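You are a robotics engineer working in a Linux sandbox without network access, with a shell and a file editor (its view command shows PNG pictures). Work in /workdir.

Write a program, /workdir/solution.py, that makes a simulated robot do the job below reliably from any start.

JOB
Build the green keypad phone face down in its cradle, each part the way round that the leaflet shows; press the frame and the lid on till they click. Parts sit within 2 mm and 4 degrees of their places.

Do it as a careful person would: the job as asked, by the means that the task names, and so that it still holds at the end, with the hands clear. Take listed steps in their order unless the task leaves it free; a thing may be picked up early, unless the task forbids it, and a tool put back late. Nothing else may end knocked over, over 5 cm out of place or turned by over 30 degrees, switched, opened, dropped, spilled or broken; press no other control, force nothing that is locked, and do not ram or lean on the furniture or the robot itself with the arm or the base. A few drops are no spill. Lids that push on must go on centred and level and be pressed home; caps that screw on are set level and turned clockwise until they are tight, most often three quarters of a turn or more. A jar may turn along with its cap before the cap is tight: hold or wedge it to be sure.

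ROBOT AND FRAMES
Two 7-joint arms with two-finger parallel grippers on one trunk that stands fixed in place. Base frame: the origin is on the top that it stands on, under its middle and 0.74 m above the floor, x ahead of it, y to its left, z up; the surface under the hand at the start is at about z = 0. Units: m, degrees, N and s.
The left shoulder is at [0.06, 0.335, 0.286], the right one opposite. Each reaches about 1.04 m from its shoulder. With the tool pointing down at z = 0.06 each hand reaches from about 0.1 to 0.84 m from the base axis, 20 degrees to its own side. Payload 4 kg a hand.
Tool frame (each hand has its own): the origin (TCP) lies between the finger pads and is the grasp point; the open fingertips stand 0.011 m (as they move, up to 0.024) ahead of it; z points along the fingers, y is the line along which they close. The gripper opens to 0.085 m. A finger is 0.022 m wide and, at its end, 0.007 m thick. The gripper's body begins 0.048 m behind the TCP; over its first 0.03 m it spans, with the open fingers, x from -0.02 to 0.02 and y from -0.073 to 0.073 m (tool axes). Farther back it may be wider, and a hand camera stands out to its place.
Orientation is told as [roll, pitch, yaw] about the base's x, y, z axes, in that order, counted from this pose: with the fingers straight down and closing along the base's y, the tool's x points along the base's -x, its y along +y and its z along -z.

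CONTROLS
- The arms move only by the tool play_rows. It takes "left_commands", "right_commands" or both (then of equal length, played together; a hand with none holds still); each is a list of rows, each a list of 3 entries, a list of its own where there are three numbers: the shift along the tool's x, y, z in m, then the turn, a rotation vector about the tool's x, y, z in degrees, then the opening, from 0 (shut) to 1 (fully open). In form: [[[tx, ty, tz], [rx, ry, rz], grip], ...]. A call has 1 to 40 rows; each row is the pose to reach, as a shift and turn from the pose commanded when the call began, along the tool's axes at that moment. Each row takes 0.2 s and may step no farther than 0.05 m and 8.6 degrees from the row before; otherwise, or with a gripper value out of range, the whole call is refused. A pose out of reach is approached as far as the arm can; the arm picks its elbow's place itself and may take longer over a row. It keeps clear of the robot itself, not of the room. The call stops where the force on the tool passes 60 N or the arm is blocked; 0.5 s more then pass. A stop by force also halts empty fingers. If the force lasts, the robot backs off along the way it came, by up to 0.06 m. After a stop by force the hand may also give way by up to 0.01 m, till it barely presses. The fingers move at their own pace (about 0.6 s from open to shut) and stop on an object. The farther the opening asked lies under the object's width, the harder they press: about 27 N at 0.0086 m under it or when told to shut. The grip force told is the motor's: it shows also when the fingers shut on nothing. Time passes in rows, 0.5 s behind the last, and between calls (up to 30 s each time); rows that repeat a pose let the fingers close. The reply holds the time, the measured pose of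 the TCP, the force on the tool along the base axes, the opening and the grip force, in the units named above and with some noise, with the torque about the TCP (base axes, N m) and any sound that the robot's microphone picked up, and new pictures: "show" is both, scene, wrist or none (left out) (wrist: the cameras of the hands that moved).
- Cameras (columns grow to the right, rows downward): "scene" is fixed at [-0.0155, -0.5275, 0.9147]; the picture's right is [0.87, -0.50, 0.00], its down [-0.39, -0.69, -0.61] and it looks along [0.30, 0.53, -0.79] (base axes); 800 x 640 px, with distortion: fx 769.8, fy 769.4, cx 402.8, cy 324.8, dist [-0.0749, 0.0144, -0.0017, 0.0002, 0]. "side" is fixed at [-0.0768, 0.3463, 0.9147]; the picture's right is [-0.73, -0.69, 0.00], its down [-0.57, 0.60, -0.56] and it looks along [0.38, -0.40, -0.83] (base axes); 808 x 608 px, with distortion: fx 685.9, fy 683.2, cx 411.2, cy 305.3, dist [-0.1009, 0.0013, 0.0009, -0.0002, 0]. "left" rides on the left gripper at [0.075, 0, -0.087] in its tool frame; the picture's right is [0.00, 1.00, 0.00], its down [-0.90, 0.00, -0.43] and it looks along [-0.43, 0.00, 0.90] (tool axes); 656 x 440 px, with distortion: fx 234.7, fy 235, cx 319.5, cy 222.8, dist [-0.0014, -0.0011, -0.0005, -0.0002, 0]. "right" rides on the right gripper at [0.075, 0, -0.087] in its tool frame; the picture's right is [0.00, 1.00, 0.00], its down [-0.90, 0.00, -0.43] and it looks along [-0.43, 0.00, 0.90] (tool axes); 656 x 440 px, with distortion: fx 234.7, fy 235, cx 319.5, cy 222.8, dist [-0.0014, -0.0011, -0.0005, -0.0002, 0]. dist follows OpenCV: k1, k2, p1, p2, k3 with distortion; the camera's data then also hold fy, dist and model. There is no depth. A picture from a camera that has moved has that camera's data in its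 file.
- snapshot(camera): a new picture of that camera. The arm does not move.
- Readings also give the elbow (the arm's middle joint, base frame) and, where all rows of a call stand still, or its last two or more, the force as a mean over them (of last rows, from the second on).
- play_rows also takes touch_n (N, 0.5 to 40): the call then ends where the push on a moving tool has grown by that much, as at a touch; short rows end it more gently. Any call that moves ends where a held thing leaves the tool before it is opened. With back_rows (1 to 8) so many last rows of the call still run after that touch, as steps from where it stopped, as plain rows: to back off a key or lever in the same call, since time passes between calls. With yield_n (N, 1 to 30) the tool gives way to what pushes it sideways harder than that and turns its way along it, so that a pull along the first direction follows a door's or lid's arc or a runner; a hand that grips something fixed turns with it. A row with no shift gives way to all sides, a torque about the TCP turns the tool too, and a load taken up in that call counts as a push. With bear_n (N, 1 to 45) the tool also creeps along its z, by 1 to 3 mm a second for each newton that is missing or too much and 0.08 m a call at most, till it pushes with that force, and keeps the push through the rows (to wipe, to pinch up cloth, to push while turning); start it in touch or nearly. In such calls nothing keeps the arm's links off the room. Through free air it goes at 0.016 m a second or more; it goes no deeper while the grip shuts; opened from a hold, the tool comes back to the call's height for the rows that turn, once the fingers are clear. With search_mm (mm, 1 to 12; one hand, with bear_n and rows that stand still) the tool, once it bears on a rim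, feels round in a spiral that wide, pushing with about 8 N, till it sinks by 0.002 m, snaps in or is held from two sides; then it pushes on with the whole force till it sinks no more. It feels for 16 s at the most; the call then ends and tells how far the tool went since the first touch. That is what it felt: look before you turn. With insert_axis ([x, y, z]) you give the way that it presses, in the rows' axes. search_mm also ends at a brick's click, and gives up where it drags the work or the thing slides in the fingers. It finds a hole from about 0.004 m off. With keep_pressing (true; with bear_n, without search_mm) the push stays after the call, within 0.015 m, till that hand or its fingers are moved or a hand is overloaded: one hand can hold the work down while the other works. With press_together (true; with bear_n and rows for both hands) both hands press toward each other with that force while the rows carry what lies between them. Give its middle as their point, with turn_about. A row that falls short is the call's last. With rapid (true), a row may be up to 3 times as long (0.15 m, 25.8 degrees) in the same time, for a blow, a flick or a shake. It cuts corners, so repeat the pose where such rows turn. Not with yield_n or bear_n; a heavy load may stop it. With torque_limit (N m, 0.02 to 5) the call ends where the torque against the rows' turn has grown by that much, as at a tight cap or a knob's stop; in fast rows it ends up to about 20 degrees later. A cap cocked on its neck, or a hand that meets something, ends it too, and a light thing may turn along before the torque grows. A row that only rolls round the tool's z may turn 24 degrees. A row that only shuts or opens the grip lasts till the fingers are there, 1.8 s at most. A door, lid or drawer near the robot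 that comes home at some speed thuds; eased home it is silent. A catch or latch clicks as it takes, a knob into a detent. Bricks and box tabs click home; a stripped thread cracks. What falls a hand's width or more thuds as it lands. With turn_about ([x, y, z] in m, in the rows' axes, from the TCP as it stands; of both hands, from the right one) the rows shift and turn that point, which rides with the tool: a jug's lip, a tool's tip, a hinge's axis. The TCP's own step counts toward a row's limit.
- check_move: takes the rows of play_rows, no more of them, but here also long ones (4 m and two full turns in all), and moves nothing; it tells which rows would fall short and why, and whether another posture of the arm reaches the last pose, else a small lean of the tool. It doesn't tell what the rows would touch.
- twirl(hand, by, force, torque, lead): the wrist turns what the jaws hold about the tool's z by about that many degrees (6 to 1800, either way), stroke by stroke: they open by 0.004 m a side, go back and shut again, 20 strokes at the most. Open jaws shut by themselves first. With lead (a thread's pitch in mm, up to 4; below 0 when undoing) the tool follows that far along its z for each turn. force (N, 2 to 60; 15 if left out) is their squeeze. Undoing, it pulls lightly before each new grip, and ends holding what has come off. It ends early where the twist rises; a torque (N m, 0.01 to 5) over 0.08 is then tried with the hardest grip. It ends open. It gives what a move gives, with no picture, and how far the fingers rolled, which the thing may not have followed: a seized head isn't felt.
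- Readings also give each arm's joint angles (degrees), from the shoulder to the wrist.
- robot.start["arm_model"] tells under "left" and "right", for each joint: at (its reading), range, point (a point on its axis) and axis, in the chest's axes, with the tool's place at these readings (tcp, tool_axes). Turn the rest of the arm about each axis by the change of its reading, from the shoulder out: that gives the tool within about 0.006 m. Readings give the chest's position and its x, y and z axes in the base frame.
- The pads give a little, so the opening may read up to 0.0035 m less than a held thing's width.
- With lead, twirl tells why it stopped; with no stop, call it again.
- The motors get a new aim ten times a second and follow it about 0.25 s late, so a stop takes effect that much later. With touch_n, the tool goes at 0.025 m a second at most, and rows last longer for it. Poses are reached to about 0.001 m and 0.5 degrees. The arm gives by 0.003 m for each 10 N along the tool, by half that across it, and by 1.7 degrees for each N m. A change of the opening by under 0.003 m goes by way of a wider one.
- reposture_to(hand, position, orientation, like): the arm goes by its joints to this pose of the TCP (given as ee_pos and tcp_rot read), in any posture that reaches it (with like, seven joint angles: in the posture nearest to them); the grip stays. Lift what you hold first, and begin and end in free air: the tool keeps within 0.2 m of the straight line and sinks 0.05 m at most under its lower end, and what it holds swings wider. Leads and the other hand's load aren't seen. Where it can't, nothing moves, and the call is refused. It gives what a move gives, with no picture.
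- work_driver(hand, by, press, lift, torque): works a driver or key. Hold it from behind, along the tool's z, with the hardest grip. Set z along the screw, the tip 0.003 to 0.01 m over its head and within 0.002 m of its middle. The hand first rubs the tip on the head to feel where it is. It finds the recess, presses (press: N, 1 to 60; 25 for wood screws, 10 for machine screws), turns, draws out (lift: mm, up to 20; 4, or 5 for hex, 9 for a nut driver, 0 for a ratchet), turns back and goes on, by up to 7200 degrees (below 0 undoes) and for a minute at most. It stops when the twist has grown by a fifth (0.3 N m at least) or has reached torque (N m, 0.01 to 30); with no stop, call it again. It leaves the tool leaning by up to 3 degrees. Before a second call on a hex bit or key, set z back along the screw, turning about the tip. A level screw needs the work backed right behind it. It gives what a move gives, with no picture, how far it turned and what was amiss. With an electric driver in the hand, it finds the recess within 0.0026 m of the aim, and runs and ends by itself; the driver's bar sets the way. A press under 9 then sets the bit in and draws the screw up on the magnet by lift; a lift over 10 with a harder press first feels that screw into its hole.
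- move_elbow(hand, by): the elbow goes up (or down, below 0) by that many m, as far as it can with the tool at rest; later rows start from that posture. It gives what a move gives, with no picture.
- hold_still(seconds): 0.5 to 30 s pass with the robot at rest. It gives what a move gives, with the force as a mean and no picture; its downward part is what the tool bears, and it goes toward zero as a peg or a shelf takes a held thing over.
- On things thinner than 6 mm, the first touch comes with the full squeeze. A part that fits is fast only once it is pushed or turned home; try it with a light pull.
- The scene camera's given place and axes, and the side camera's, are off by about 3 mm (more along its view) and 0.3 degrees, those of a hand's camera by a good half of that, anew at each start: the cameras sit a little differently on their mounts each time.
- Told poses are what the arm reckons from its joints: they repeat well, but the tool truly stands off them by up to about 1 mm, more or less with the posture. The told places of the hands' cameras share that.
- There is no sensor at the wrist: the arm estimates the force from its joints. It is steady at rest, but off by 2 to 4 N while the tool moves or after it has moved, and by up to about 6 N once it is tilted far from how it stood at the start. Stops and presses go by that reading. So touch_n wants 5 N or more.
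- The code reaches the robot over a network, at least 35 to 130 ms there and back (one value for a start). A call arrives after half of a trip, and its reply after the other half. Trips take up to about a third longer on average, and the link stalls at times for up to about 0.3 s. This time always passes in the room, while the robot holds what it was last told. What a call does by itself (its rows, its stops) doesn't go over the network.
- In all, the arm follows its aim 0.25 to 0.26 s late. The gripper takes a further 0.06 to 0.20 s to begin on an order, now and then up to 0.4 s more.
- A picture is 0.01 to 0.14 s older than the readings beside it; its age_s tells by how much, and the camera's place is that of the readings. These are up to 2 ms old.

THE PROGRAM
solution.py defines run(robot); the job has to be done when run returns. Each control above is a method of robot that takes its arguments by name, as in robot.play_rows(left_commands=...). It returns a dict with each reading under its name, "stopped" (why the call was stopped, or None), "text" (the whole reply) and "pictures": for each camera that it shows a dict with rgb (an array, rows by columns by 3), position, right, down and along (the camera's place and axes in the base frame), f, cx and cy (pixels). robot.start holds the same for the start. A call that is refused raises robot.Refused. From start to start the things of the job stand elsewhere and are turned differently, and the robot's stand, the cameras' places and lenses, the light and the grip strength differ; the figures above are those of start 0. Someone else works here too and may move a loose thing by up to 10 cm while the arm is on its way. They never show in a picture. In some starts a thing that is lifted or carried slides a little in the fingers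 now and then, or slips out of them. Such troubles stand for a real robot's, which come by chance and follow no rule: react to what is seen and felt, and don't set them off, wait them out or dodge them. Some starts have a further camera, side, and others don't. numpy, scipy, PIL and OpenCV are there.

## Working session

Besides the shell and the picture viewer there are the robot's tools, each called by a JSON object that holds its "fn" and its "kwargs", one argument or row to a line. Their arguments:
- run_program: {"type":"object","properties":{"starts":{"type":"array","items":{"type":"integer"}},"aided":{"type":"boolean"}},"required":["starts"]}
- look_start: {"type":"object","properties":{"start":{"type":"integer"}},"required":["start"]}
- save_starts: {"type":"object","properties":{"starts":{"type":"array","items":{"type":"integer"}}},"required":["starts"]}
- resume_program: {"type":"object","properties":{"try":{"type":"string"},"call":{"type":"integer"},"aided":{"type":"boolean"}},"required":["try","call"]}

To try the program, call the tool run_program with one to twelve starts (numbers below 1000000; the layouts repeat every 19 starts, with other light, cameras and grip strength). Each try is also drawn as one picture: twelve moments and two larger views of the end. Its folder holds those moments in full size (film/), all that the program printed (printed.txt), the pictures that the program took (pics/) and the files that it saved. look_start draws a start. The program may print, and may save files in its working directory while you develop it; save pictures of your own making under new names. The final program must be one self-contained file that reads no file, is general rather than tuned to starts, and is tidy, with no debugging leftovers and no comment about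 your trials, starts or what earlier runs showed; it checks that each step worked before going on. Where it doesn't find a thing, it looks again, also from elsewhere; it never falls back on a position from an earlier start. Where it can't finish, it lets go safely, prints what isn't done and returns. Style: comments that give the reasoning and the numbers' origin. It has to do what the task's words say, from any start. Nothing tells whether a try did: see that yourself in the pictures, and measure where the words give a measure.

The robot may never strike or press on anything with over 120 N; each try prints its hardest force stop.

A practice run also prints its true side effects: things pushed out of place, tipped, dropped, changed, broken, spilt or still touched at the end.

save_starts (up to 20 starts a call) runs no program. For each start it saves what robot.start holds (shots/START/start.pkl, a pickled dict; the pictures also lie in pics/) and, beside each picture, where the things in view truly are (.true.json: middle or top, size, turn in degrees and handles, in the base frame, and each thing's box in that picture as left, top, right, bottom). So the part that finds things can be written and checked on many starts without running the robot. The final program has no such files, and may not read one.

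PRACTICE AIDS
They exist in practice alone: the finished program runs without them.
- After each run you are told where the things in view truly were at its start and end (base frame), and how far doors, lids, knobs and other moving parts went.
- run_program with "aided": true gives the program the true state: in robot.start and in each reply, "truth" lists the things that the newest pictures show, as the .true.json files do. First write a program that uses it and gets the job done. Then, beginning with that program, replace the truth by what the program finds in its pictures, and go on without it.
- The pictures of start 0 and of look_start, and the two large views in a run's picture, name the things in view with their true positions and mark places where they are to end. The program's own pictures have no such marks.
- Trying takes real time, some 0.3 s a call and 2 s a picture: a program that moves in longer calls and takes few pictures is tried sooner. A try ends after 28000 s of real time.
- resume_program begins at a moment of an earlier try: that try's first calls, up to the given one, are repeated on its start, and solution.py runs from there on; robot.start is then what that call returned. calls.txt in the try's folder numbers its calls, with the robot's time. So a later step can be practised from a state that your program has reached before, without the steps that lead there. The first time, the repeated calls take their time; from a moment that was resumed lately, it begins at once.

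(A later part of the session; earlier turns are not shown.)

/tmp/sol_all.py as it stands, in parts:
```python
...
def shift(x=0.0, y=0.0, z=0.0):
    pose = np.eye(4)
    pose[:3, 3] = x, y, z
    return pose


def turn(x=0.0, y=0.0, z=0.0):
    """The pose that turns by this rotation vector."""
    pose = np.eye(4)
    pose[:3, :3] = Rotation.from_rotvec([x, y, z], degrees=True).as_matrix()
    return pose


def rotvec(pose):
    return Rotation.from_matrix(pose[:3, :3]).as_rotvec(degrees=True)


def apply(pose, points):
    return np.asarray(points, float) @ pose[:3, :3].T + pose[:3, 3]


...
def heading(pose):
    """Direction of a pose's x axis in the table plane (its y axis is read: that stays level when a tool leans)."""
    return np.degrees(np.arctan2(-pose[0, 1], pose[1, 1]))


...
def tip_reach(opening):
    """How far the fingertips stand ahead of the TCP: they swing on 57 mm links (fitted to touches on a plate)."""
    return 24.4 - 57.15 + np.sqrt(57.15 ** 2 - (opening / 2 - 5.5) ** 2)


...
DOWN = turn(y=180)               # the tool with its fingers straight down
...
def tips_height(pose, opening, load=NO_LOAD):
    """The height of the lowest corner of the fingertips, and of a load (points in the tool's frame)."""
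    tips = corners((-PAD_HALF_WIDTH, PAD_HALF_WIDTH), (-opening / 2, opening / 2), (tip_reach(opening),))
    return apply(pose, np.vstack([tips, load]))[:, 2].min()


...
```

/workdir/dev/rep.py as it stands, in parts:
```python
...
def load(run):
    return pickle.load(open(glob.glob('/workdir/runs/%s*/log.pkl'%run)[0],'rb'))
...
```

{"fn": "run_program", "kwargs": {
  "starts": [700,703,707,702,708,709],
  "aided": true
}}

```text
start 700: the program ran to its end; ended at 620 s after 482 calls; force stops 0; side effects: none; picture: runs/047_start700/film.png
truly, at the start (base frame, m): front shell middle [0.356, 0.241, 0.019], turned -103.0 degrees; rubber keypad middle [0.235, 0.269, 0.017], turned -103.0 degrees; small display middle [0.213, 0.177, 0.017], turned -103.0 degrees; earpiece middle [0.2, -0.183, 0.017], turned -100.0 degrees; logic board middle [0.335, 0.149, 0.017], turned -103.0 degrees; round loudspeaker middle [0.244, -0.191, 0.018], turned -100.0 degrees; square camera middle [0.235, -0.246, 0.018], turned -100.0 degrees; vibration motor middle [0.191, -0.238, 0.018], turned -100.0 degrees; slim battery middle [0.23, -0.125, 0.018], turned -100.0 degrees; middle frame middle [0.366, -0.148, 0.014], turned -71.0 degrees; battery lid middle [0.336, -0.345, 0.009], turned -64.0 degrees; keypad phone leaflet middle [0.563, 0.072, 0.133], turned -92.0 degrees; rear parts board middle [0.299, -0.196, 0.008], turned -100.0 degrees; front parts board middle [0.302, 0.205, 0.008], turned -103.0 degrees
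truly, at the end (base frame, m): front shell middle [0.3, 0.03, 0.016], turned -90.0 degrees; rubber keypad middle [0.235, 0.269, 0.017], turned -103.0 degrees; small display middle [0.213, 0.177, 0.017], turned -103.0 degrees; earpiece middle [0.341, 0.019, 0.015], turned -83.0 degrees; logic board middle [0.335, 0.149, 0.017], turned -103.0 degrees; round loudspeaker middle [0.244, -0.191, 0.018], turned -100.0 degrees; square camera middle [0.235, -0.246, 0.018], turned -100.0 degrees; vibration motor middle [0.191, -0.238, 0.018], turned -100.0 degrees; slim battery middle [0.23, -0.125, 0.018], turned -100.0 degrees; middle frame middle [0.366, -0.148, 0.014], turned -71.0 degrees; battery lid middle [0.336, -0.345, 0.009], turned -64.0 degrees; pink phone body middle [0.19, -0.665, 0.019], turned -90.0 degrees; front parts board middle [0.302, 0.205, 0.008], turned -103.0 degrees; black rubber pad middle [0.09, -0.665, 0.018], turned -90.0 degrees; phone parts board middle [0.19, -0.665, 0.008], turned -90.0 degrees; rear parts board middle [0.299, -0.196, 0.008], turned -100.0 degrees
lies [-9. 16.  1.] -83.0 180 [0.014, 0.017]
The earpiece does not lie face up.
    [0.34, 0.021, 0.015] -83.0 180 [0.013, 0.017]
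Trying again: the fingers missed the tumbled earpiece.
The earpiece does not lie face up.
    [0.341, 0.022, 0.015] -83.0 180 [0.013, 0.017]
Trying again: the fingers missed the tumbled earpiece.
The earpiece does not lie face up.
    [0.341, 0.019, 0.015] -83.0 180 [0.013, 0.017]
Trying again: the fingers missed the tumbled earpiece.
The earpiece does not lie face up.
    [0.341, 0.02, 0.015] -83.0 180 [0.014, 0.017]
Trying again: the fingers missed the tumbled earpiece.
    [0.341, 0.019, 0.015] -83.0 180 [0.014, 0.017]
Trying again: the earpiece is not to be found.
STOP
END [0.341, 0.019, 0.015] -83.0 180 [0.014, 0.017]
Not done: experiment over. Not in place: earpiece, display, keypad, logic board, middle frame, vibration motor, square camera, loudspeaker, battery, lid
calls 482 t 619.8 MB 361

start 703: the program ran to its end; ended at 290 s after 269 calls; force stops 0; side effects: none; picture: runs/047_start703/film.png
truly, at the start (base frame, m): front shell middle [0.342, 0.24, 0.019], turned -83.0 degrees; rubber keypad middle [0.218, 0.224, 0.017], turned -83.0 degrees; small display middle [0.23, 0.13, 0.017], turned -83.0 degrees; earpiece middle [0.262, -0.206, 0.017], turned -93.0 degrees; logic board middle [0.354, 0.146, 0.017], turned -83.0 degrees; round loudspeaker middle [0.307, -0.208, 0.018], turned -93.0 degrees; square camera middle [0.303, -0.264, 0.018], turned -93.0 degrees; vibration motor middle [0.259, -0.262, 0.018], turned -93.0 degrees; slim battery middle [0.286, -0.145, 0.018], turned -93.0 degrees; middle frame middle [0.179, -0.001, 0.006], turned -51.0 degrees; battery lid middle [0.428, -0.349, 0.009], turned -139.0 degrees; rear parts board middle [0.362, -0.208, 0.008], turned -93.0 degrees; front parts board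 middle [0.303, 0.187, 0.008], turned -83.0 degrees; keypad phone leaflet middle [0.611, 0.026, 0.133], turned -90.0 degrees
truly, at the end (base frame, m): front shell middle [0.35, -0.02, 0.016], turned -90.0 degrees; rubber keypad middle [0.218, 0.224, 0.017], turned -83.0 degrees; small display middle [0.23, 0.13, 0.017], turned -83.0 degrees; earpiece middle [0.356, -0.009, 0.015], turned -92.0 degrees; logic board middle [0.354, 0.146, 0.017], turned -83.0 degrees; round loudspeaker middle [0.307, -0.208, 0.018], turned -93.0 degrees; square camera middle [0.303, -0.264, 0.018], turned -93.0 degrees; vibration motor middle [0.259, -0.262, 0.018], turned -93.0 degrees; slim battery middle [0.286, -0.145, 0.018], turned -93.0 degrees; middle frame middle [0.179, -0.001, 0.006], turned -51.0 degrees; battery lid middle [0.428, -0.349, 0.009], turned -139.0 degrees; black rubber pad middle [0.14, -0.715, 0.018], turned -90.0 degrees; pink phone body middle [0.24, -0.715, 0.019], turned -90.0 degrees; rear parts board middle [0.362, -0.208, 0.008], turned -93.0 degrees; front parts board middle [0.303, 0.187, 0.008], turned -83.0 degrees; phone parts board middle [0.24, -0.715, 0.008], turned -90.0 degrees
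lies [ 9. 50.  1.] -90.0 0 [0.014, 0.017]
    [0.355, -0.011, 0.015] -91.0 2 [0.013, 0.017]
Trying again: the fingers closed to 4.8 mm on the earpiece.
    [0.357, -0.011, 0.015] -90.0 0 [0.014, 0.017]
Trying again: the fingers met something on the way down to the earpiece.
    [0.357, -0.011, 0.015] -91.0 0 [0.014, 0.017]
Trying again: the fingers met something on the way down to the earpiece.
    [0.356, -0.011, 0.015] -91.0 0 [0.014, 0.017]
Trying again: the fingers met something on the way down to the earpiece.
    [0.357, -0.009, 0.015] -92.0 0 [0.013, 0.017]
Trying again: the fingers closed to 14.8 mm on the earpiece.
    [0.357, -0.009, 0.015] -92.0 0 [0.014, 0.017]
Trying again: the fingers met something on the way down to the earpiece.
    [0.356, -0.009, 0.015] -92.0 0 [0.013, 0.017]
Trying again: the fingers closed to 6.0 mm on the earpiece.
    [0.356, -0.009, 0.015] -92.0 0 [0.014, 0.017]
Trying again: the fingers met something on the way down to the earpiece.
    [0.356, -0.009, 0.015] -92.0 0 [0.014, 0.017]
Trying again: the fingers met something on the way down to the earpiece.
    [0.356, -0.009, 0.015] -92.0 0 [0.014, 0.017]
Trying again: the fingers closed to 14.8 mm on the earpiece.
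Not done: the earpiece could not be put in. Not in place: earpiece, display, keypad, logic board, middle frame, vibration motor, square camera, loudspeaker, battery, lid
calls 269 t 289.7 MB 309

start 707: the program ran to its end; ended at 242 s after 188 calls; force stops 0; side effects: none; picture: runs/047_start707/film.png
truly, at the start (base frame, m): front shell middle [0.253, 0.177, 0.019], turned -66.0 degrees; rubber keypad middle [0.139, 0.125, 0.017], turned -66.0 degrees; small display middle [0.178, 0.04, 0.017], turned -66.0 degrees; earpiece middle [0.2, -0.259, 0.017], turned -90.0 degrees; logic board middle [0.292, 0.091, 0.017], turned -66.0 degrees; round loudspeaker middle [0.245, -0.259, 0.018], turned -90.0 degrees; square camera middle [0.245, -0.315, 0.018], turned -90.0 degrees; vibration motor middle [0.2, -0.315, 0.018], turned -90.0 degrees; slim battery middle [0.22, -0.197, 0.018], turned -90.0 degrees; middle frame middle [0.378, -0.213, 0.014], turned -81.0 degrees; battery lid middle [0.054, -0.152, 0.004], turned 167.0 degrees; keypad phone leaflet middle [0.572, -0.108, 0.133], turned -90.0 degrees; rear parts board middle [0.3, -0.255, 0.008], turned -90.0 degrees; front parts board middle [0.232, 0.115, 0.008], turned -66.0 degrees
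truly, at the end (base frame, m): front shell middle [0.3, -0.07, 0.016], turned -90.0 degrees; rubber keypad middle [0.139, 0.125, 0.017], turned -66.0 degrees; small display middle [0.178, 0.04, 0.017], turned -66.0 degrees; earpiece middle [0.355, -0.07, 0.015], turned -89.0 degrees; logic board middle [0.292, 0.091, 0.017], turned -66.0 degrees; round loudspeaker middle [0.245, -0.259, 0.018], turned -90.0 degrees; square camera middle [0.245, -0.315, 0.018], turned -90.0 degrees; vibration motor middle [0.2, -0.315, 0.018], turned -90.0 degrees; slim battery middle [0.22, -0.197, 0.018], turned -90.0 degrees; middle frame middle [0.378, -0.213, 0.014], turned -81.0 degrees; battery lid middle [0.054, -0.152, 0.004], turned 167.0 degrees; rear parts board middle [0.3, -0.255, 0.008], turned -90.0 degrees; pink phone body middle [0.19, -0.765, 0.019], turned -90.0 degrees; black rubber pad middle [0.09, -0.765, 0.018], turned -90.0 degrees; phone parts board middle [0.19, -0.765, 0.008], turned -90.0 degrees; keypad phone leaflet middle [0.572, -0.108, 0.133], turned -90.0 degrees
lies [14.  8.  4.] -91.0 0 [0.016, 0.019]
    [0.348, -0.056, 0.018] -90.0 0 [0.016, 0.019]
Trying again: the fingers met something on the way down to the earpiece.
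END [0.355, -0.07, 0.015] -89.0 0 [0.014, 0.017]
Not done: experiment over. Not in place: display, keypad, logic board, middle frame, vibration motor, square camera, loudspeaker, battery, lid
calls 188 t 242.4 MB 309

start 702: the program ran to its end; ended at 245 s after 191 calls; force stops 0; side effects: none; picture: runs/047_start702/film.png
truly, at the start (base frame, m): front shell middle [0.268, 0.155, 0.019], turned -115.0 degrees; rubber keypad middle [0.154, 0.207, 0.017], turned -115.0 degrees; small display middle [0.115, 0.121, 0.017], turned -115.0 degrees; earpiece middle [0.215, -0.212, 0.017], turned -98.0 degrees; logic board middle [0.229, 0.07, 0.017], turned -115.0 degrees; round loudspeaker middle [0.26, -0.218, 0.018], turned -98.0 degrees; square camera middle [0.252, -0.274, 0.018], turned -98.0 degrees; vibration motor middle [0.208, -0.268, 0.018], turned -98.0 degrees; slim battery middle [0.243, -0.153, 0.018], turned -98.0 degrees; middle frame middle [0.091, -0.125, 0.006], turned -174.0 degrees; battery lid middle [0.372, -0.312, 0.012], turned 132.0 degrees; keypad phone leaflet middle [0.567, -0.053, 0.133], turned -91.0 degrees; front parts board middle [0.207, 0.131, 0.008], turned -115.0 degrees; rear parts board middle [0.315, -0.221, 0.008], turned -98.0 degrees
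truly, at the end (base frame, m): front shell middle [0.3, -0.07, 0.016], turned -90.0 degrees; rubber keypad middle [0.154, 0.207, 0.017], turned -115.0 degrees; small display middle [0.115, 0.121, 0.017], turned -115.0 degrees; earpiece middle [0.354, -0.07, 0.015], turned -88.0 degrees; logic board middle [0.229, 0.07, 0.017], turned -115.0 degrees; round loudspeaker middle [0.26, -0.218, 0.018], turned -98.0 degrees; square camera middle [0.252, -0.274, 0.018], turned -98.0 degrees; vibration motor middle [0.208, -0.268, 0.018], turned -98.0 degrees; slim battery middle [0.243, -0.153, 0.018], turned -98.0 degrees; middle frame middle [0.091, -0.125, 0.006], turned -174.0 degrees; battery lid middle [0.372, -0.312, 0.012], turned 132.0 degrees; rear parts board middle [0.315, -0.221, 0.008], turned -98.0 degrees; pink phone body middle [0.19, -0.765, 0.019], turned -90.0 degrees; black rubber pad middle [0.09, -0.765, 0.018], turned -90.0 degrees; phone parts board middle [0.19, -0.765, 0.008], turned -90.0 degrees; keypad phone leaflet middle [0.567, -0.053, 0.133], turned -91.0 degrees
lies [2. 1. 2.] -84.0 7 [0.014, 0.019]
picked up again 129
lies [-7. -3.  3.] -55.0 16 [0.013, 0.022]
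    [0.358, -0.078, 0.017] -56.0 16 [0.013, 0.022]
Trying again: the fingers met something on the way down to the earpiece.
END [0.354, -0.07, 0.015] -88.0 0 [0.014, 0.017]
Not done: experiment over. Not in place: display, keypad, logic board, middle frame, vibration motor, square camera, loudspeaker, battery, lid
calls 191 t 245.3 MB 309

start 708: the program ran to its end; ended at 200 s after 177 calls; force stops 0; side effects: none; picture: runs/047_start708/film.png
truly, at the start (base frame, m): front shell middle [0.302, 0.251, 0.019], turned -75.0 degrees; rubber keypad middle [0.182, 0.218, 0.017], turned -75.0 degrees; small display middle [0.206, 0.128, 0.017], turned -75.0 degrees; earpiece middle [0.223, -0.184, 0.017], turned -93.0 degrees; logic board middle [0.327, 0.16, 0.017], turned -75.0 degrees; round loudspeaker middle [0.268, -0.186, 0.018], turned -93.0 degrees; square camera middle [0.265, -0.242, 0.018], turned -93.0 degrees; vibration motor middle [0.22, -0.24, 0.018], turned -93.0 degrees; slim battery middle [0.247, -0.123, 0.018], turned -93.0 degrees; middle frame middle [0.339, -0.149, 0.014], turned -175.0 degrees; battery lid middle [0.192, -0.332, 0.004], turned -91.0 degrees; keypad phone leaflet middle [0.613, -0.115, 0.133], turned -88.0 degrees; front parts board middle [0.271, 0.194, 0.008], turned -75.0 degrees; rear parts board middle [0.323, -0.186, 0.008], turned -93.0 degrees
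truly, at the end (base frame, m): front shell middle [0.35, -0.02, 0.016], turned -90.0 degrees; rubber keypad middle [0.182, 0.218, 0.017], turned -75.0 degrees; small display middle [0.206, 0.128, 0.017], turned -75.0 degrees; earpiece middle [0.405, -0.021, 0.015], turned 88.0 degrees; logic board middle [0.327, 0.16, 0.017], turned -75.0 degrees; round loudspeaker middle [0.268, -0.186, 0.018], turned -93.0 degrees; square camera middle [0.265, -0.242, 0.018], turned -93.0 degrees; vibration motor middle [0.22, -0.24, 0.018], turned -93.0 degrees; slim battery middle [0.247, -0.123, 0.018], turned -93.0 degrees; middle frame middle [0.339, -0.149, 0.014], turned -175.0 degrees; battery lid middle [0.192, -0.332, 0.004], turned -91.0 degrees; rear parts board middle [0.323, -0.186, 0.008], turned -93.0 degrees; black rubber pad middle [0.14, -0.715, 0.018], turned -90.0 degrees; pink phone body middle [0.24, -0.715, 0.019], turned -90.0 degrees; keypad phone leaflet middle [0.613, -0.115, 0.133], turned -88.0 degrees; phone parts board middle [0.24, -0.715, 0.008], turned -90.0 degrees
lies [-2. -1.  3.] -115.0 18 [0.013, 0.021]
picked up again 146
lies [-1.  2.  1.] 88.0 0 [0.014, 0.017]
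END [0.405, -0.021, 0.015] 88.0 0 [0.014, 0.017]
Not done: experiment over. Not in place: display, keypad, logic board, middle frame, vibration motor, square camera, loudspeaker, battery, lid
calls 177 t 200.1 MB 308

start 709: the program ran to its end; ended at 455 s after 324 calls; force stops 0; side effects: none; picture: runs/047_start709/film.png
truly, at the start (base frame, m): front shell middle [0.319, 0.282, 0.019], turned -103.0 degrees; rubber keypad middle [0.197, 0.309, 0.017], turned -103.0 degrees; small display middle [0.176, 0.217, 0.017], turned -103.0 degrees; earpiece middle [0.225, -0.059, 0.017], turned -97.0 degrees; logic board middle [0.298, 0.19, 0.017], turned -103.0 degrees; round loudspeaker middle [0.269, -0.064, 0.018], turned -97.0 degrees; square camera middle [0.263, -0.12, 0.018], turned -97.0 degrees; vibration motor middle [0.218, -0.114, 0.018], turned -97.0 degrees; slim battery middle [0.252, 0.0, 0.018], turned -97.0 degrees; middle frame middle [0.207, -0.293, 0.006], turned -83.0 degrees; battery lid middle [0.387, -0.177, 0.012], turned 17.0 degrees; rear parts board middle [0.325, -0.067, 0.008], turned -97.0 degrees; keypad phone leaflet middle [0.597, 0.148, 0.133], turned -82.0 degrees; front parts board middle [0.264, 0.245, 0.008], turned -103.0 degrees; red scrap tray middle [0.31, 0.545, 0.011], turned -90.0 degrees
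truly, at the end (base frame, m): front shell middle [0.332, 0.152, 0.019], turned -88.0 degrees; rubber keypad middle [0.196, 0.309, 0.017], turned -103.0 degrees; small display middle [0.176, 0.217, 0.017], turned -103.0 degrees; earpiece middle [0.225, -0.059, 0.017], turned -97.0 degrees; logic board middle [0.296, 0.188, 0.017], turned -99.0 degrees; round loudspeaker middle [0.269, -0.064, 0.018], turned -97.0 degrees; square camera middle [0.263, -0.12, 0.018], turned -97.0 degrees; vibration motor middle [0.218, -0.114, 0.018], turned -97.0 degrees; slim battery middle [0.252, 0.0, 0.018], turned -97.0 degrees; middle frame middle [0.207, -0.293, 0.006], turned -83.0 degrees; battery lid middle [0.387, -0.177, 0.012], turned 17.0 degrees; front parts board middle [0.264, 0.246, 0.008], turned -103.0 degrees; keypad phone leaflet middle [0.597, 0.148, 0.133], turned -82.0 degrees; rear parts board middle [0.325, -0.067, 0.008], turned -97.0 degrees; orange phone cover middle [0.35, 0.7, 0.031], turned -90.0 degrees; camera rest middle [0.3, 0.84, 0.008], turned -90.0 degrees
    [0.225, -0.059, 0.017] -97.0 0 [0.015, 0.018]
Trying again: the part has slipped out of the fingers.
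    [0.225, -0.059, 0.017] -97.0 0 [0.015, 0.018]
Trying again: the fingers closed to 51.2 mm on the front shell.
    [0.225, -0.059, 0.017] -97.0 0 [0.015, 0.018]
Trying again: the fingers met something on the way down to the front shell.
The front shell leaves no room for the fingers.
    [0.225, -0.059, 0.017] -97.0 0 [0.015, 0.018]
Trying again: the fingers met something on the way down to the front shell.
    [0.225, -0.059, 0.017] -97.0 0 [0.015, 0.018]
Trying again: the fingers closed to 51.2 mm on the front shell.
The front shell leaves no room for the fingers.
    [0.225, -0.059, 0.017] -97.0 0 [0.015, 0.018]
Trying again: the fingers closed to 51.2 mm on the front shell.
    [0.225, -0.059, 0.017] -97.0 0 [0.015, 0.018]
Trying again: the fingers met something on the way down to the front shell.
The front shell leaves no room for the fingers.
    [0.225, -0.059, 0.017] -97.0 0 [0.015, 0.018]
Trying again: the fingers met something on the way down to the front shell.
    [0.225, -0.059, 0.017] -97.0 0 [0.015, 0.018]
Trying again: the fingers closed to 51.2 mm on the front shell.
The front shell leaves no room for the fingers.
    [0.225, -0.059, 0.017] -97.0 0 [0.015, 0.018]
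Trying again: the fingers closed to 51.2 mm on the front shell.
Not done: the front shell could not be put in. Not in place: front shell, earpiece, display, keypad, logic board, middle frame, vibration motor, square camera, loudspeaker, battery, lid
calls 324 t 454.5 MB 310
```

View /workdir/runs/047_start709/film.png

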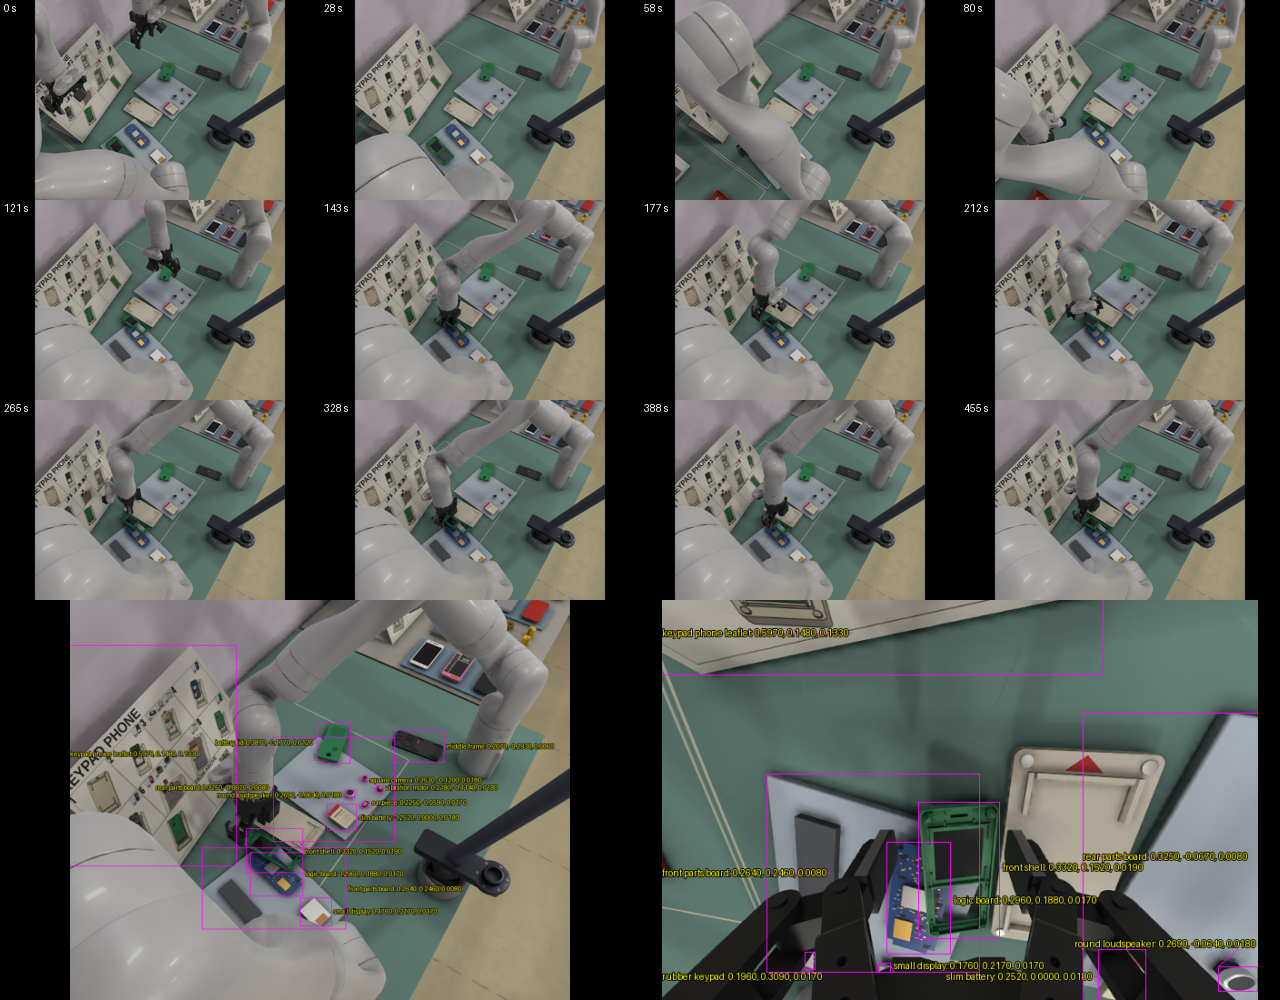

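```bash
cd /workdir/dev; python rep.py 047_start709 shell | head -150
```

```text
== 047_start709
31 l survey   shell 0.04 0.00 [-1.1 -2.0 0.0 0.0 0.0 1.0] z 15-24 t0
37 l measure  shell 0.02 0.84 [1.4 -0.6 0.3 1.1 -0.5 0.6] z 15-24 t0
41 l last     shell 0.00 0.86 [1.4 -0.6 0.6 1.1 -0.4 0.6] z 15-24 t0
43 l ground   shell -6.96 0.00 [1.4 -0.6 0.6 1.1 -0.4 0.6] z 15-23 t0
47 l closed   shell 54.10 25.40 [1.4 -0.6 0.7 1.2 -0.3 -0.4] z 15-24 t0
49 l held     shell 0.00 0.93 [1.3 -0.1 0.6 0.8 -0.8 -0.2] z 38-46 t0 in tool [0.0 -0.1 20.5]
51 l trouble  shell 0.00 0.00 [12.6 -3.9 59.0 -179.3 5.2 0.1] z 1-35 t19
82 r survey   shell 0.00 0.00 [1.0 -0.9 7.0 0.0 0.0 0.0] z 1-35 t19
88 r measure  shell 0.13 0.69 [1.2 0.6 14.6 18.3 -4.2 -1.3] z 1-35 t19
94 r measure  shell 0.13 0.76 [0.7 0.3 14.8 18.7 -3.8 -1.2] z 1-35 t19
98 r last     shell 0.00 0.77 [0.9 0.6 14.6 18.8 -3.8 -1.3] z 1-35 t19
100 r ground   shell -6.13 0.00 [0.9 0.6 14.6 18.8 -3.8 -1.3] z 1-35 t19
104 r closed   shell 51.20 0.40 [0.9 0.6 13.6 18.8 -3.8 -1.3] z 2-35 t19
104 r trouble  shell 0.00 0.00 [37.3 0.4 32.0 -179.3 2.5 -13.3] z 2-35 t19
112 r measure  shell 0.15 0.70 [0.6 0.5 14.4 18.2 -4.2 -1.2] z 1-35 t19
117 r last     shell 0.00 0.74 [1.0 0.5 14.1 18.2 -4.3 -1.2] z 1-35 t19
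119 r ground   shell -4.48 0.00 [1.0 0.5 14.1 18.2 -4.3 -1.2] z 1-35 t19
119 r trouble  shell 0.00 0.00 [47.5 0.8 31.5 -179.4 2.9 -6.1] z 1-35 t19
128 r measure  shell 0.10 0.73 [-0.8 0.9 14.0 17.7 -4.1 -1.2] z 1-35 t19
132 r dragged  shell 15.00 0.00 [12.2 0.7 16.0 17.7 -4.2 -2.2] z -1-41 t14
141 r measure  shell 0.12 0.60 [-1.4 1.4 14.1 18.8 -4.7 -0.6] z 1-35 t19
149 r measure  shell 0.13 0.70 [-0.1 0.8 13.1 18.6 -3.8 -0.7] z 1-35 t19
154 r last     shell 0.00 0.65 [-0.8 1.2 13.3 18.6 -3.9 -0.7] z 1-35 t19
156 r ground   shell -3.83 0.00 [-0.8 1.2 13.3 18.6 -3.9 -0.7] z 1-35 t19
156 r trouble  shell 0.00 0.00 [40.7 1.3 31.4 -1.7 -178.6 -0.0] z 1-35 t19
165 r measure  shell 0.12 0.71 [0.4 0.7 14.3 17.5 -4.3 -0.9] z 1-35 t19
169 r last     shell 0.00 0.70 [0.2 1.0 14.0 17.8 -4.4 -0.8] z 1-35 t19
171 r ground   shell -5.21 0.00 [0.2 1.0 14.0 17.8 -4.4 -0.8] z 1-35 t19
174 r closed   shell 51.20 0.10 [0.2 1.0 14.0 17.8 -4.4 -0.8] z 1-35 t19
174 r trouble  shell 0.00 0.00 [35.8 1.0 33.3 -179.2 2.8 -14.4] z 1-35 t19
183 r measure  shell 0.09 0.71 [-1.1 1.0 13.9 17.7 -4.2 -0.7] z 1-35 t19
188 r dragged  shell 15.00 0.00 [-13.9 7.8 15.9 17.7 -4.2 -0.7] z -1-40 t14
197 r measure  shell 0.11 0.78 [0.3 0.4 13.8 18.3 -5.0 -0.5] z 1-35 t19
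204 r measure  shell 0.10 0.77 [-0.8 0.9 13.4 16.3 -4.5 -0.5] z 1-35 t19
208 r last     shell 0.00 0.79 [-0.6 1.2 13.6 16.3 -4.4 -0.5] z 1-35 t19
210 r ground   shell -1.35 0.00 [-0.6 1.2 13.6 16.3 -4.4 -0.5] z 1-35 t19
214 r closed   shell 51.20 0.00 [-0.6 2.2 11.6 16.4 -4.3 0.5] z 3-33 t18
214 r trouble  shell 0.00 0.00 [40.7 -0.5 34.7 0.9 -178.9 -13.0] z 3-33 t18
223 r measure  shell 0.14 0.74 [0.6 0.5 11.4 16.5 -2.7 -1.0] z 3-33 t18
227 r last     shell 0.00 0.69 [0.8 0.6 11.5 16.6 -2.4 -1.2] z 3-33 t18
229 r ground   shell -2.97 0.00 [0.8 0.6 11.5 16.6 -2.4 -1.2] z 3-33 t18
229 r trouble  shell 0.00 0.00 [47.8 1.6 28.9 179.6 -2.5 3.1] z 3-33 t18
239 r measure  shell 0.12 0.77 [1.3 0.3 12.4 16.6 -3.1 -1.1] z 3-33 t18
244 r dragged  shell 15.00 0.00 [13.3 0.3 15.4 16.6 -3.0 -0.1] z 0-42 t15
252 r measure  shell 0.11 0.79 [1.5 0.7 10.5 16.0 -1.6 -0.3] z 5-31 t17
259 r measure  shell 0.13 0.69 [-1.3 1.3 6.9 13.5 -0.1 0.2] z 5-31 t17
263 r last     shell 0.00 0.59 [-0.4 1.4 7.4 13.5 0.2 0.2] z 5-31 t17
265 r ground   shell 3.59 0.00 [-0.4 1.4 7.4 13.5 0.2 0.2] z 5-31 t17
265 r trouble  shell 0.00 0.00 [-0.8 -0.7 29.2 -173.2 -0.6 0.2] z 5-31 t17
273 r measure  shell 0.11 0.84 [1.3 0.0 10.4 15.5 -1.9 -0.2] z 5-31 t17
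277 r last     shell 0.00 0.77 [1.4 0.7 10.5 15.6 -1.8 -0.2] z 5-31 t17
279 r ground   shell -4.80 0.00 [1.4 0.7 10.5 15.6 -1.8 -0.2] z 5-31 t17
286 r closed   shell 51.20 0.00 [1.4 0.6 11.5 15.6 -1.9 -1.2] z 4-32 t17
286 r trouble  shell 0.00 0.00 [38.0 0.7 29.5 -179.4 2.3 -10.4] z 4-32 t17
294 r measure  shell 0.12 0.77 [0.9 0.7 11.0 16.8 -2.2 -1.1] z 4-32 t17
298 r dragged  shell 15.00 0.00 [-8.5 5.6 16.0 16.8 -2.4 -2.1] z -1-44 t16
307 r measure  shell 0.13 0.82 [0.7 0.6 12.0 17.3 -4.1 -0.6] z 4-35 t18
311 r last     shell 0.00 0.85 [1.2 0.4 12.2 17.3 -3.8 -0.4] z 4-35 t18
313 r ground   shell -1.91 0.00 [1.2 0.4 12.2 17.3 -3.8 -0.4] z 4-35 t18
320 r closed   shell 51.20 0.10 [1.3 2.4 8.2 17.3 -3.9 -1.4] z 8-32 t16
320 r trouble  shell 0.00 0.00 [47.6 -1.5 29.3 -171.4 2.7 -5.5] z 8-32 t16
```

```bash
cd /workdir/dev; cat > p1.py <<'E'
from rep import *
L,V=load(sys.argv[1]); a,b=int(sys.argv[2]),int(sys.argv[3]); name=sys.argv[4]
for e in L:
    if not a<=e.get('n',0)<=b: continue
    if e['kind']=='note':
        print(e['n'],e['tag'],'%.2f %.2f'%(e['a'],e['b']),e['pose'][:3,3],rotvec(e['pose']),e['views'])
    elif e['kind']=='call' and e['f']=='play_rows':
        s='left' if 'left_commands' in e['kw'] else 'right'; r=e['reply']; roll,pitch,yaw=r[s+'_tcp_rot']
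        P=shift(*np.multiply(r[s+'_ee_pos'],1000))@turn(z=yaw)@turn(y=pitch)@turn(x=roll)@DOWN; w=r[s+'_gripper_width']*1000
        if tips_height(P,w)<35: print('    ',e['n'],s[0],'touch' if 'touch_n' in e['kw'] else '     ',apply(P,(0,-w/2,tip_reach(w))),apply(P,(0,w/2,tip_reach(w))),r[s+'_tcp_rot'],'w %.1f sq %.1f'%(w,r[s+'_finger_force']),r[s+'_force'],e['truth'].get(name))
E
python p1.py 047_start709 49 135 'front shell'; cat o1.py; python - <<'E'
from rep import *
L,V=load('047_start709')
e=[e for e in L if e['kind']=='note' and e['n']==94][0]
print(e['cradle'][:3,3],heading(e['cradle'])); 
for k,v in e['lying'].items(): print(k,v[:3,3],heading(v))
E
```

```text
49 held 0.00 0.93 [320.2 281.6 38.6] [0.7 -0.9 -12.2] [17]
51 trouble 0.00 0.00 [351.6 145.1 60.0] [-179.3 5.2 0.1] []
82 survey 0.07 0.00 [210.0 -293.4 3.0] [0.0 0.0 8.0] []
82 survey 0.15 0.00 [300.0 190.6 15.0] [0.0 0.0 -12.0] []
82 survey 0.12 0.00 [252.5 0.5 15.0] [0.0 0.0 -8.0] []
82 survey 0.18 0.00 [177.5 215.0 15.0] [0.0 0.0 -12.0] []
82 survey 0.17 0.00 [197.5 308.4 15.0] [0.0 0.0 -12.0] []
82 survey 0.22 0.00 [270.0 -64.5 15.0] [0.0 0.0 0.0] []
82 survey 0.11 0.00 [226.2 -58.2 15.0] [0.0 0.0 82.5] []
82 survey 0.09 0.00 [217.5 -114.3 15.0] [0.0 0.0 7.5] []
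82 survey 0.08 0.00 [262.5 -120.6 15.0] [0.0 0.0 -15.0] []
82 survey 0.06 0.00 [387.5 -176.8 3.0] [0.0 0.0 108.0] []
82 survey 0.00 0.00 [340.0 148.1 8.0] [0.0 0.0 0.0] []
88 measure 0.13 0.69 [340.2 149.6 15.6] [18.3 -4.2 -1.3] [25, 26]
94 measure 0.13 0.76 [339.7 149.3 15.8] [18.7 -3.8 -1.2] [27, 28]
     97 r       [378.1 180.4 32.8] [375.9 118.4 33.2] [0.3, 8.4, 178.0] w 62.0 sq 0.0 [0.4, -0.7, 2.9] ([0.339, 0.149, 0.018], -90.0, 19, [0.001, 0.035])
98 last 0.00 0.77 [339.9 149.6 15.6] [18.8 -3.8 -1.3] [29]
     99 r       [378.6 180.2 33.2] [376.4 118.2 33.6] [0.3, 8.4, 178.0] w 62.0 sq 0.1 [0.3, -0.3, 2.1] ([0.339, 0.149, 0.018], -90.0, 19, [0.001, 0.035])
     100 r touch [380.1 181.0 12.9] [377.8 118.6 13.3] [0.4, 8.4, 178.0] w 62.4 sq 0.3 [-0.1, -1.3, 1.3] ([0.339, 0.149, 0.018], -90.0, 19, [0.001, 0.035])
100 ground -6.13 0.00 [339.9 149.6 15.6] [18.8 -3.8 -1.3] []
     101 r       [379.8 180.0 15.0] [377.6 118.0 14.6] [-0.3, 8.5, 177.9] w 62.0 sq 0.1 [0.0, -0.2, 0.7] ([0.339, 0.149, 0.018], -90.0, 19, [0.001, 0.035])
     102 r       [380.0 180.4 15.8] [377.8 118.4 15.4] [-0.3, 8.5, 177.9] w 62.0 sq 0.0 [-0.7, -1.3, 0.8] ([0.339, 0.149, 0.018], -90.0, 19, [0.001, 0.035])
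     103 r       [379.9 177.0 14.2] [378.4 121.9 13.9] [-0.3, 8.5, 178.4] w 55.1 sq 0.0 [-0.2, -2.0, 1.1] ([0.339, 0.149, 0.018], -90.0, 19, [0.001, 0.035])
     104 r       [380.1 175.0 13.6] [378.7 123.8 13.3] [-0.3, 8.5, 178.4] w 51.2 sq 0.4 [1.0, -1.9, 2.1] ([0.339, 0.149, 0.018], -90.0, 19, [0.002, 0.035])
104 closed 51.20 0.40 [339.9 149.6 15.6] [18.8 -3.8 -1.3] []
104 trouble 0.00 0.00 [376.3 149.4 34.0] [-179.3 2.5 -13.3] []
     105 r       [379.8 178.1 14.2] [378.2 121.0 13.9] [-0.3, 8.5, 178.4] w 57.1 sq 0.0 [1.1, -2.6, 1.3] ([0.339, 0.149, 0.018], -90.0, 19, [0.001, 0.035])
112 measure 0.15 0.70 [339.6 149.5 15.4] [18.2 -4.2 -1.2] [30, 31]
     115 r       [387.1 180.5 31.8] [385.0 118.5 31.3] [-0.5, 3.9, 178.1] w 62.0 sq 0.0 [-0.3, -2.1, 1.1] ([0.339, 0.149, 0.018], -90.0, 19, [0.001, 0.035])
     116 r       [387.1 180.7 32.4] [385.0 118.3 31.9] [-0.5, 3.9, 178.1] w 62.4 sq 0.1 [-0.4, -2.2, 0.9] ([0.339, 0.149, 0.018], -90.0, 19, [0.001, 0.035])
117 last 0.00 0.74 [340.0 149.5 15.1] [18.2 -4.3 -1.2] [32]
     118 r       [387.1 180.7 32.3] [385.0 118.3 31.8] [-0.5, 3.9, 178.1] w 62.4 sq 0.2 [0.0, -2.4, 0.4] ([0.339, 0.149, 0.018], -90.0, 19, [0.001, 0.035])
     119 r touch [388.8 181.1 14.5] [386.7 118.7 14.0] [-0.5, 3.9, 178.1] w 62.4 sq 0.0 [0.0, -0.9, 1.6] ([0.339, 0.149, 0.018], -90.0, 19, [0.001, 0.035])
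119 ground -4.48 0.00 [340.0 149.5 15.1] [18.2 -4.3 -1.2] []
119 trouble 0.00 0.00 [386.5 149.8 32.5] [-179.4 2.9 -6.1] []
     120 r       [388.9 183.9 16.2] [386.6 115.7 15.6] [-0.5, 3.9, 178.1] w 68.3 sq 0.2 [1.0, -1.7, 0.9] ([0.339, 0.149, 0.018], -90.0, 19, [0.001, 0.035])
128 measure 0.10 0.73 [338.2 149.9 15.0] [17.7 -4.1 -1.2] [33, 34]
     130 r       [360.1 148.4 33.0] [360.1 148.4 33.0] [-0.2, -0.3, -0.5] w 0.0 sq 31.4 [-0.7, -2.4, 1.4] ([0.339, 0.149, 0.018], -90.0, 19, [0.001, 0.035])
     131 r touch [361.0 148.8 14.9] [361.0 148.8 14.9] [-0.2, -0.2, -0.5] w 0.0 sq 31.5 [0.7, -2.5, 2.9] ([0.341, 0.149, 0.019], -90.0, 13, [0.0, 0.039])
     132 r       [374.5 148.9 11.5] [374.5 148.9 11.5] [-0.1, -0.2, -0.4] w 0.0 sq 31.6 [-2.0, -1.5, 3.0] ([0.341, 0.149, 0.02], -89.0, 14, [-0.001, 0.041])
132 dragged 15.00 0.00 [353.2 149.9 15.0] [17.7 -4.1 -1.2] []
from rep import *
def ortho(v,cr,z=16,c=(30,0),W=50,H=35,s=5,gam=0.6):
    xs=np.arange(-W,W,1/s)+c[0]; ys=c[1]-np.arange(-H,H,1/s)
    X,Y=np.meshgrid(xs,ys); P=apply(level(cr,0),np.stack([X,Y,np.full_like(X,z)],-1))
    px=v.project(P); im=np.clip(255*(np.clip(sample(v.image,px),0,255)/255)**gam,0,255).astype(np.uint8)
    return im,px
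if __name__=='__main__':
  ims=[]
  for a in sys.argv[1:]:
    r,*ids=a.split(':'); L,V=load(r); cr=[e for e in L if e['kind']=='note'][-1]['cradle']
    for i in ids:
        im,_=ortho(view(V,int(i)),cr); cv2.putText(im,r[-3:]+' '+i,(3,14),0,0.5,(255,255,0),1); ims.append(im)
  sheet(ims,'out/a.png',3)
[351.0 78.0 12.0] -0.0
middle frame [210.0 -293.4 3.0] 8.0
logic board [300.0 190.6 15.0] -12.0
battery [252.5 0.5 15.0] -8.0
display [177.5 215.0 15.0] -12.0
keypad [197.5 308.4 15.0] -12.0
loudspeaker [270.0 -64.5 15.0] -0.0
earpiece [226.2 -58.2 15.0] 82.5
vibration motor [217.5 -114.3 15.0] 7.499999999999999
square camera [262.5 -120.6 15.0] -15.000000000000002
lid [387.5 -176.8 3.0] 108.0
front shell [340.2 149.6 15.6] -0.6327054834764254
```

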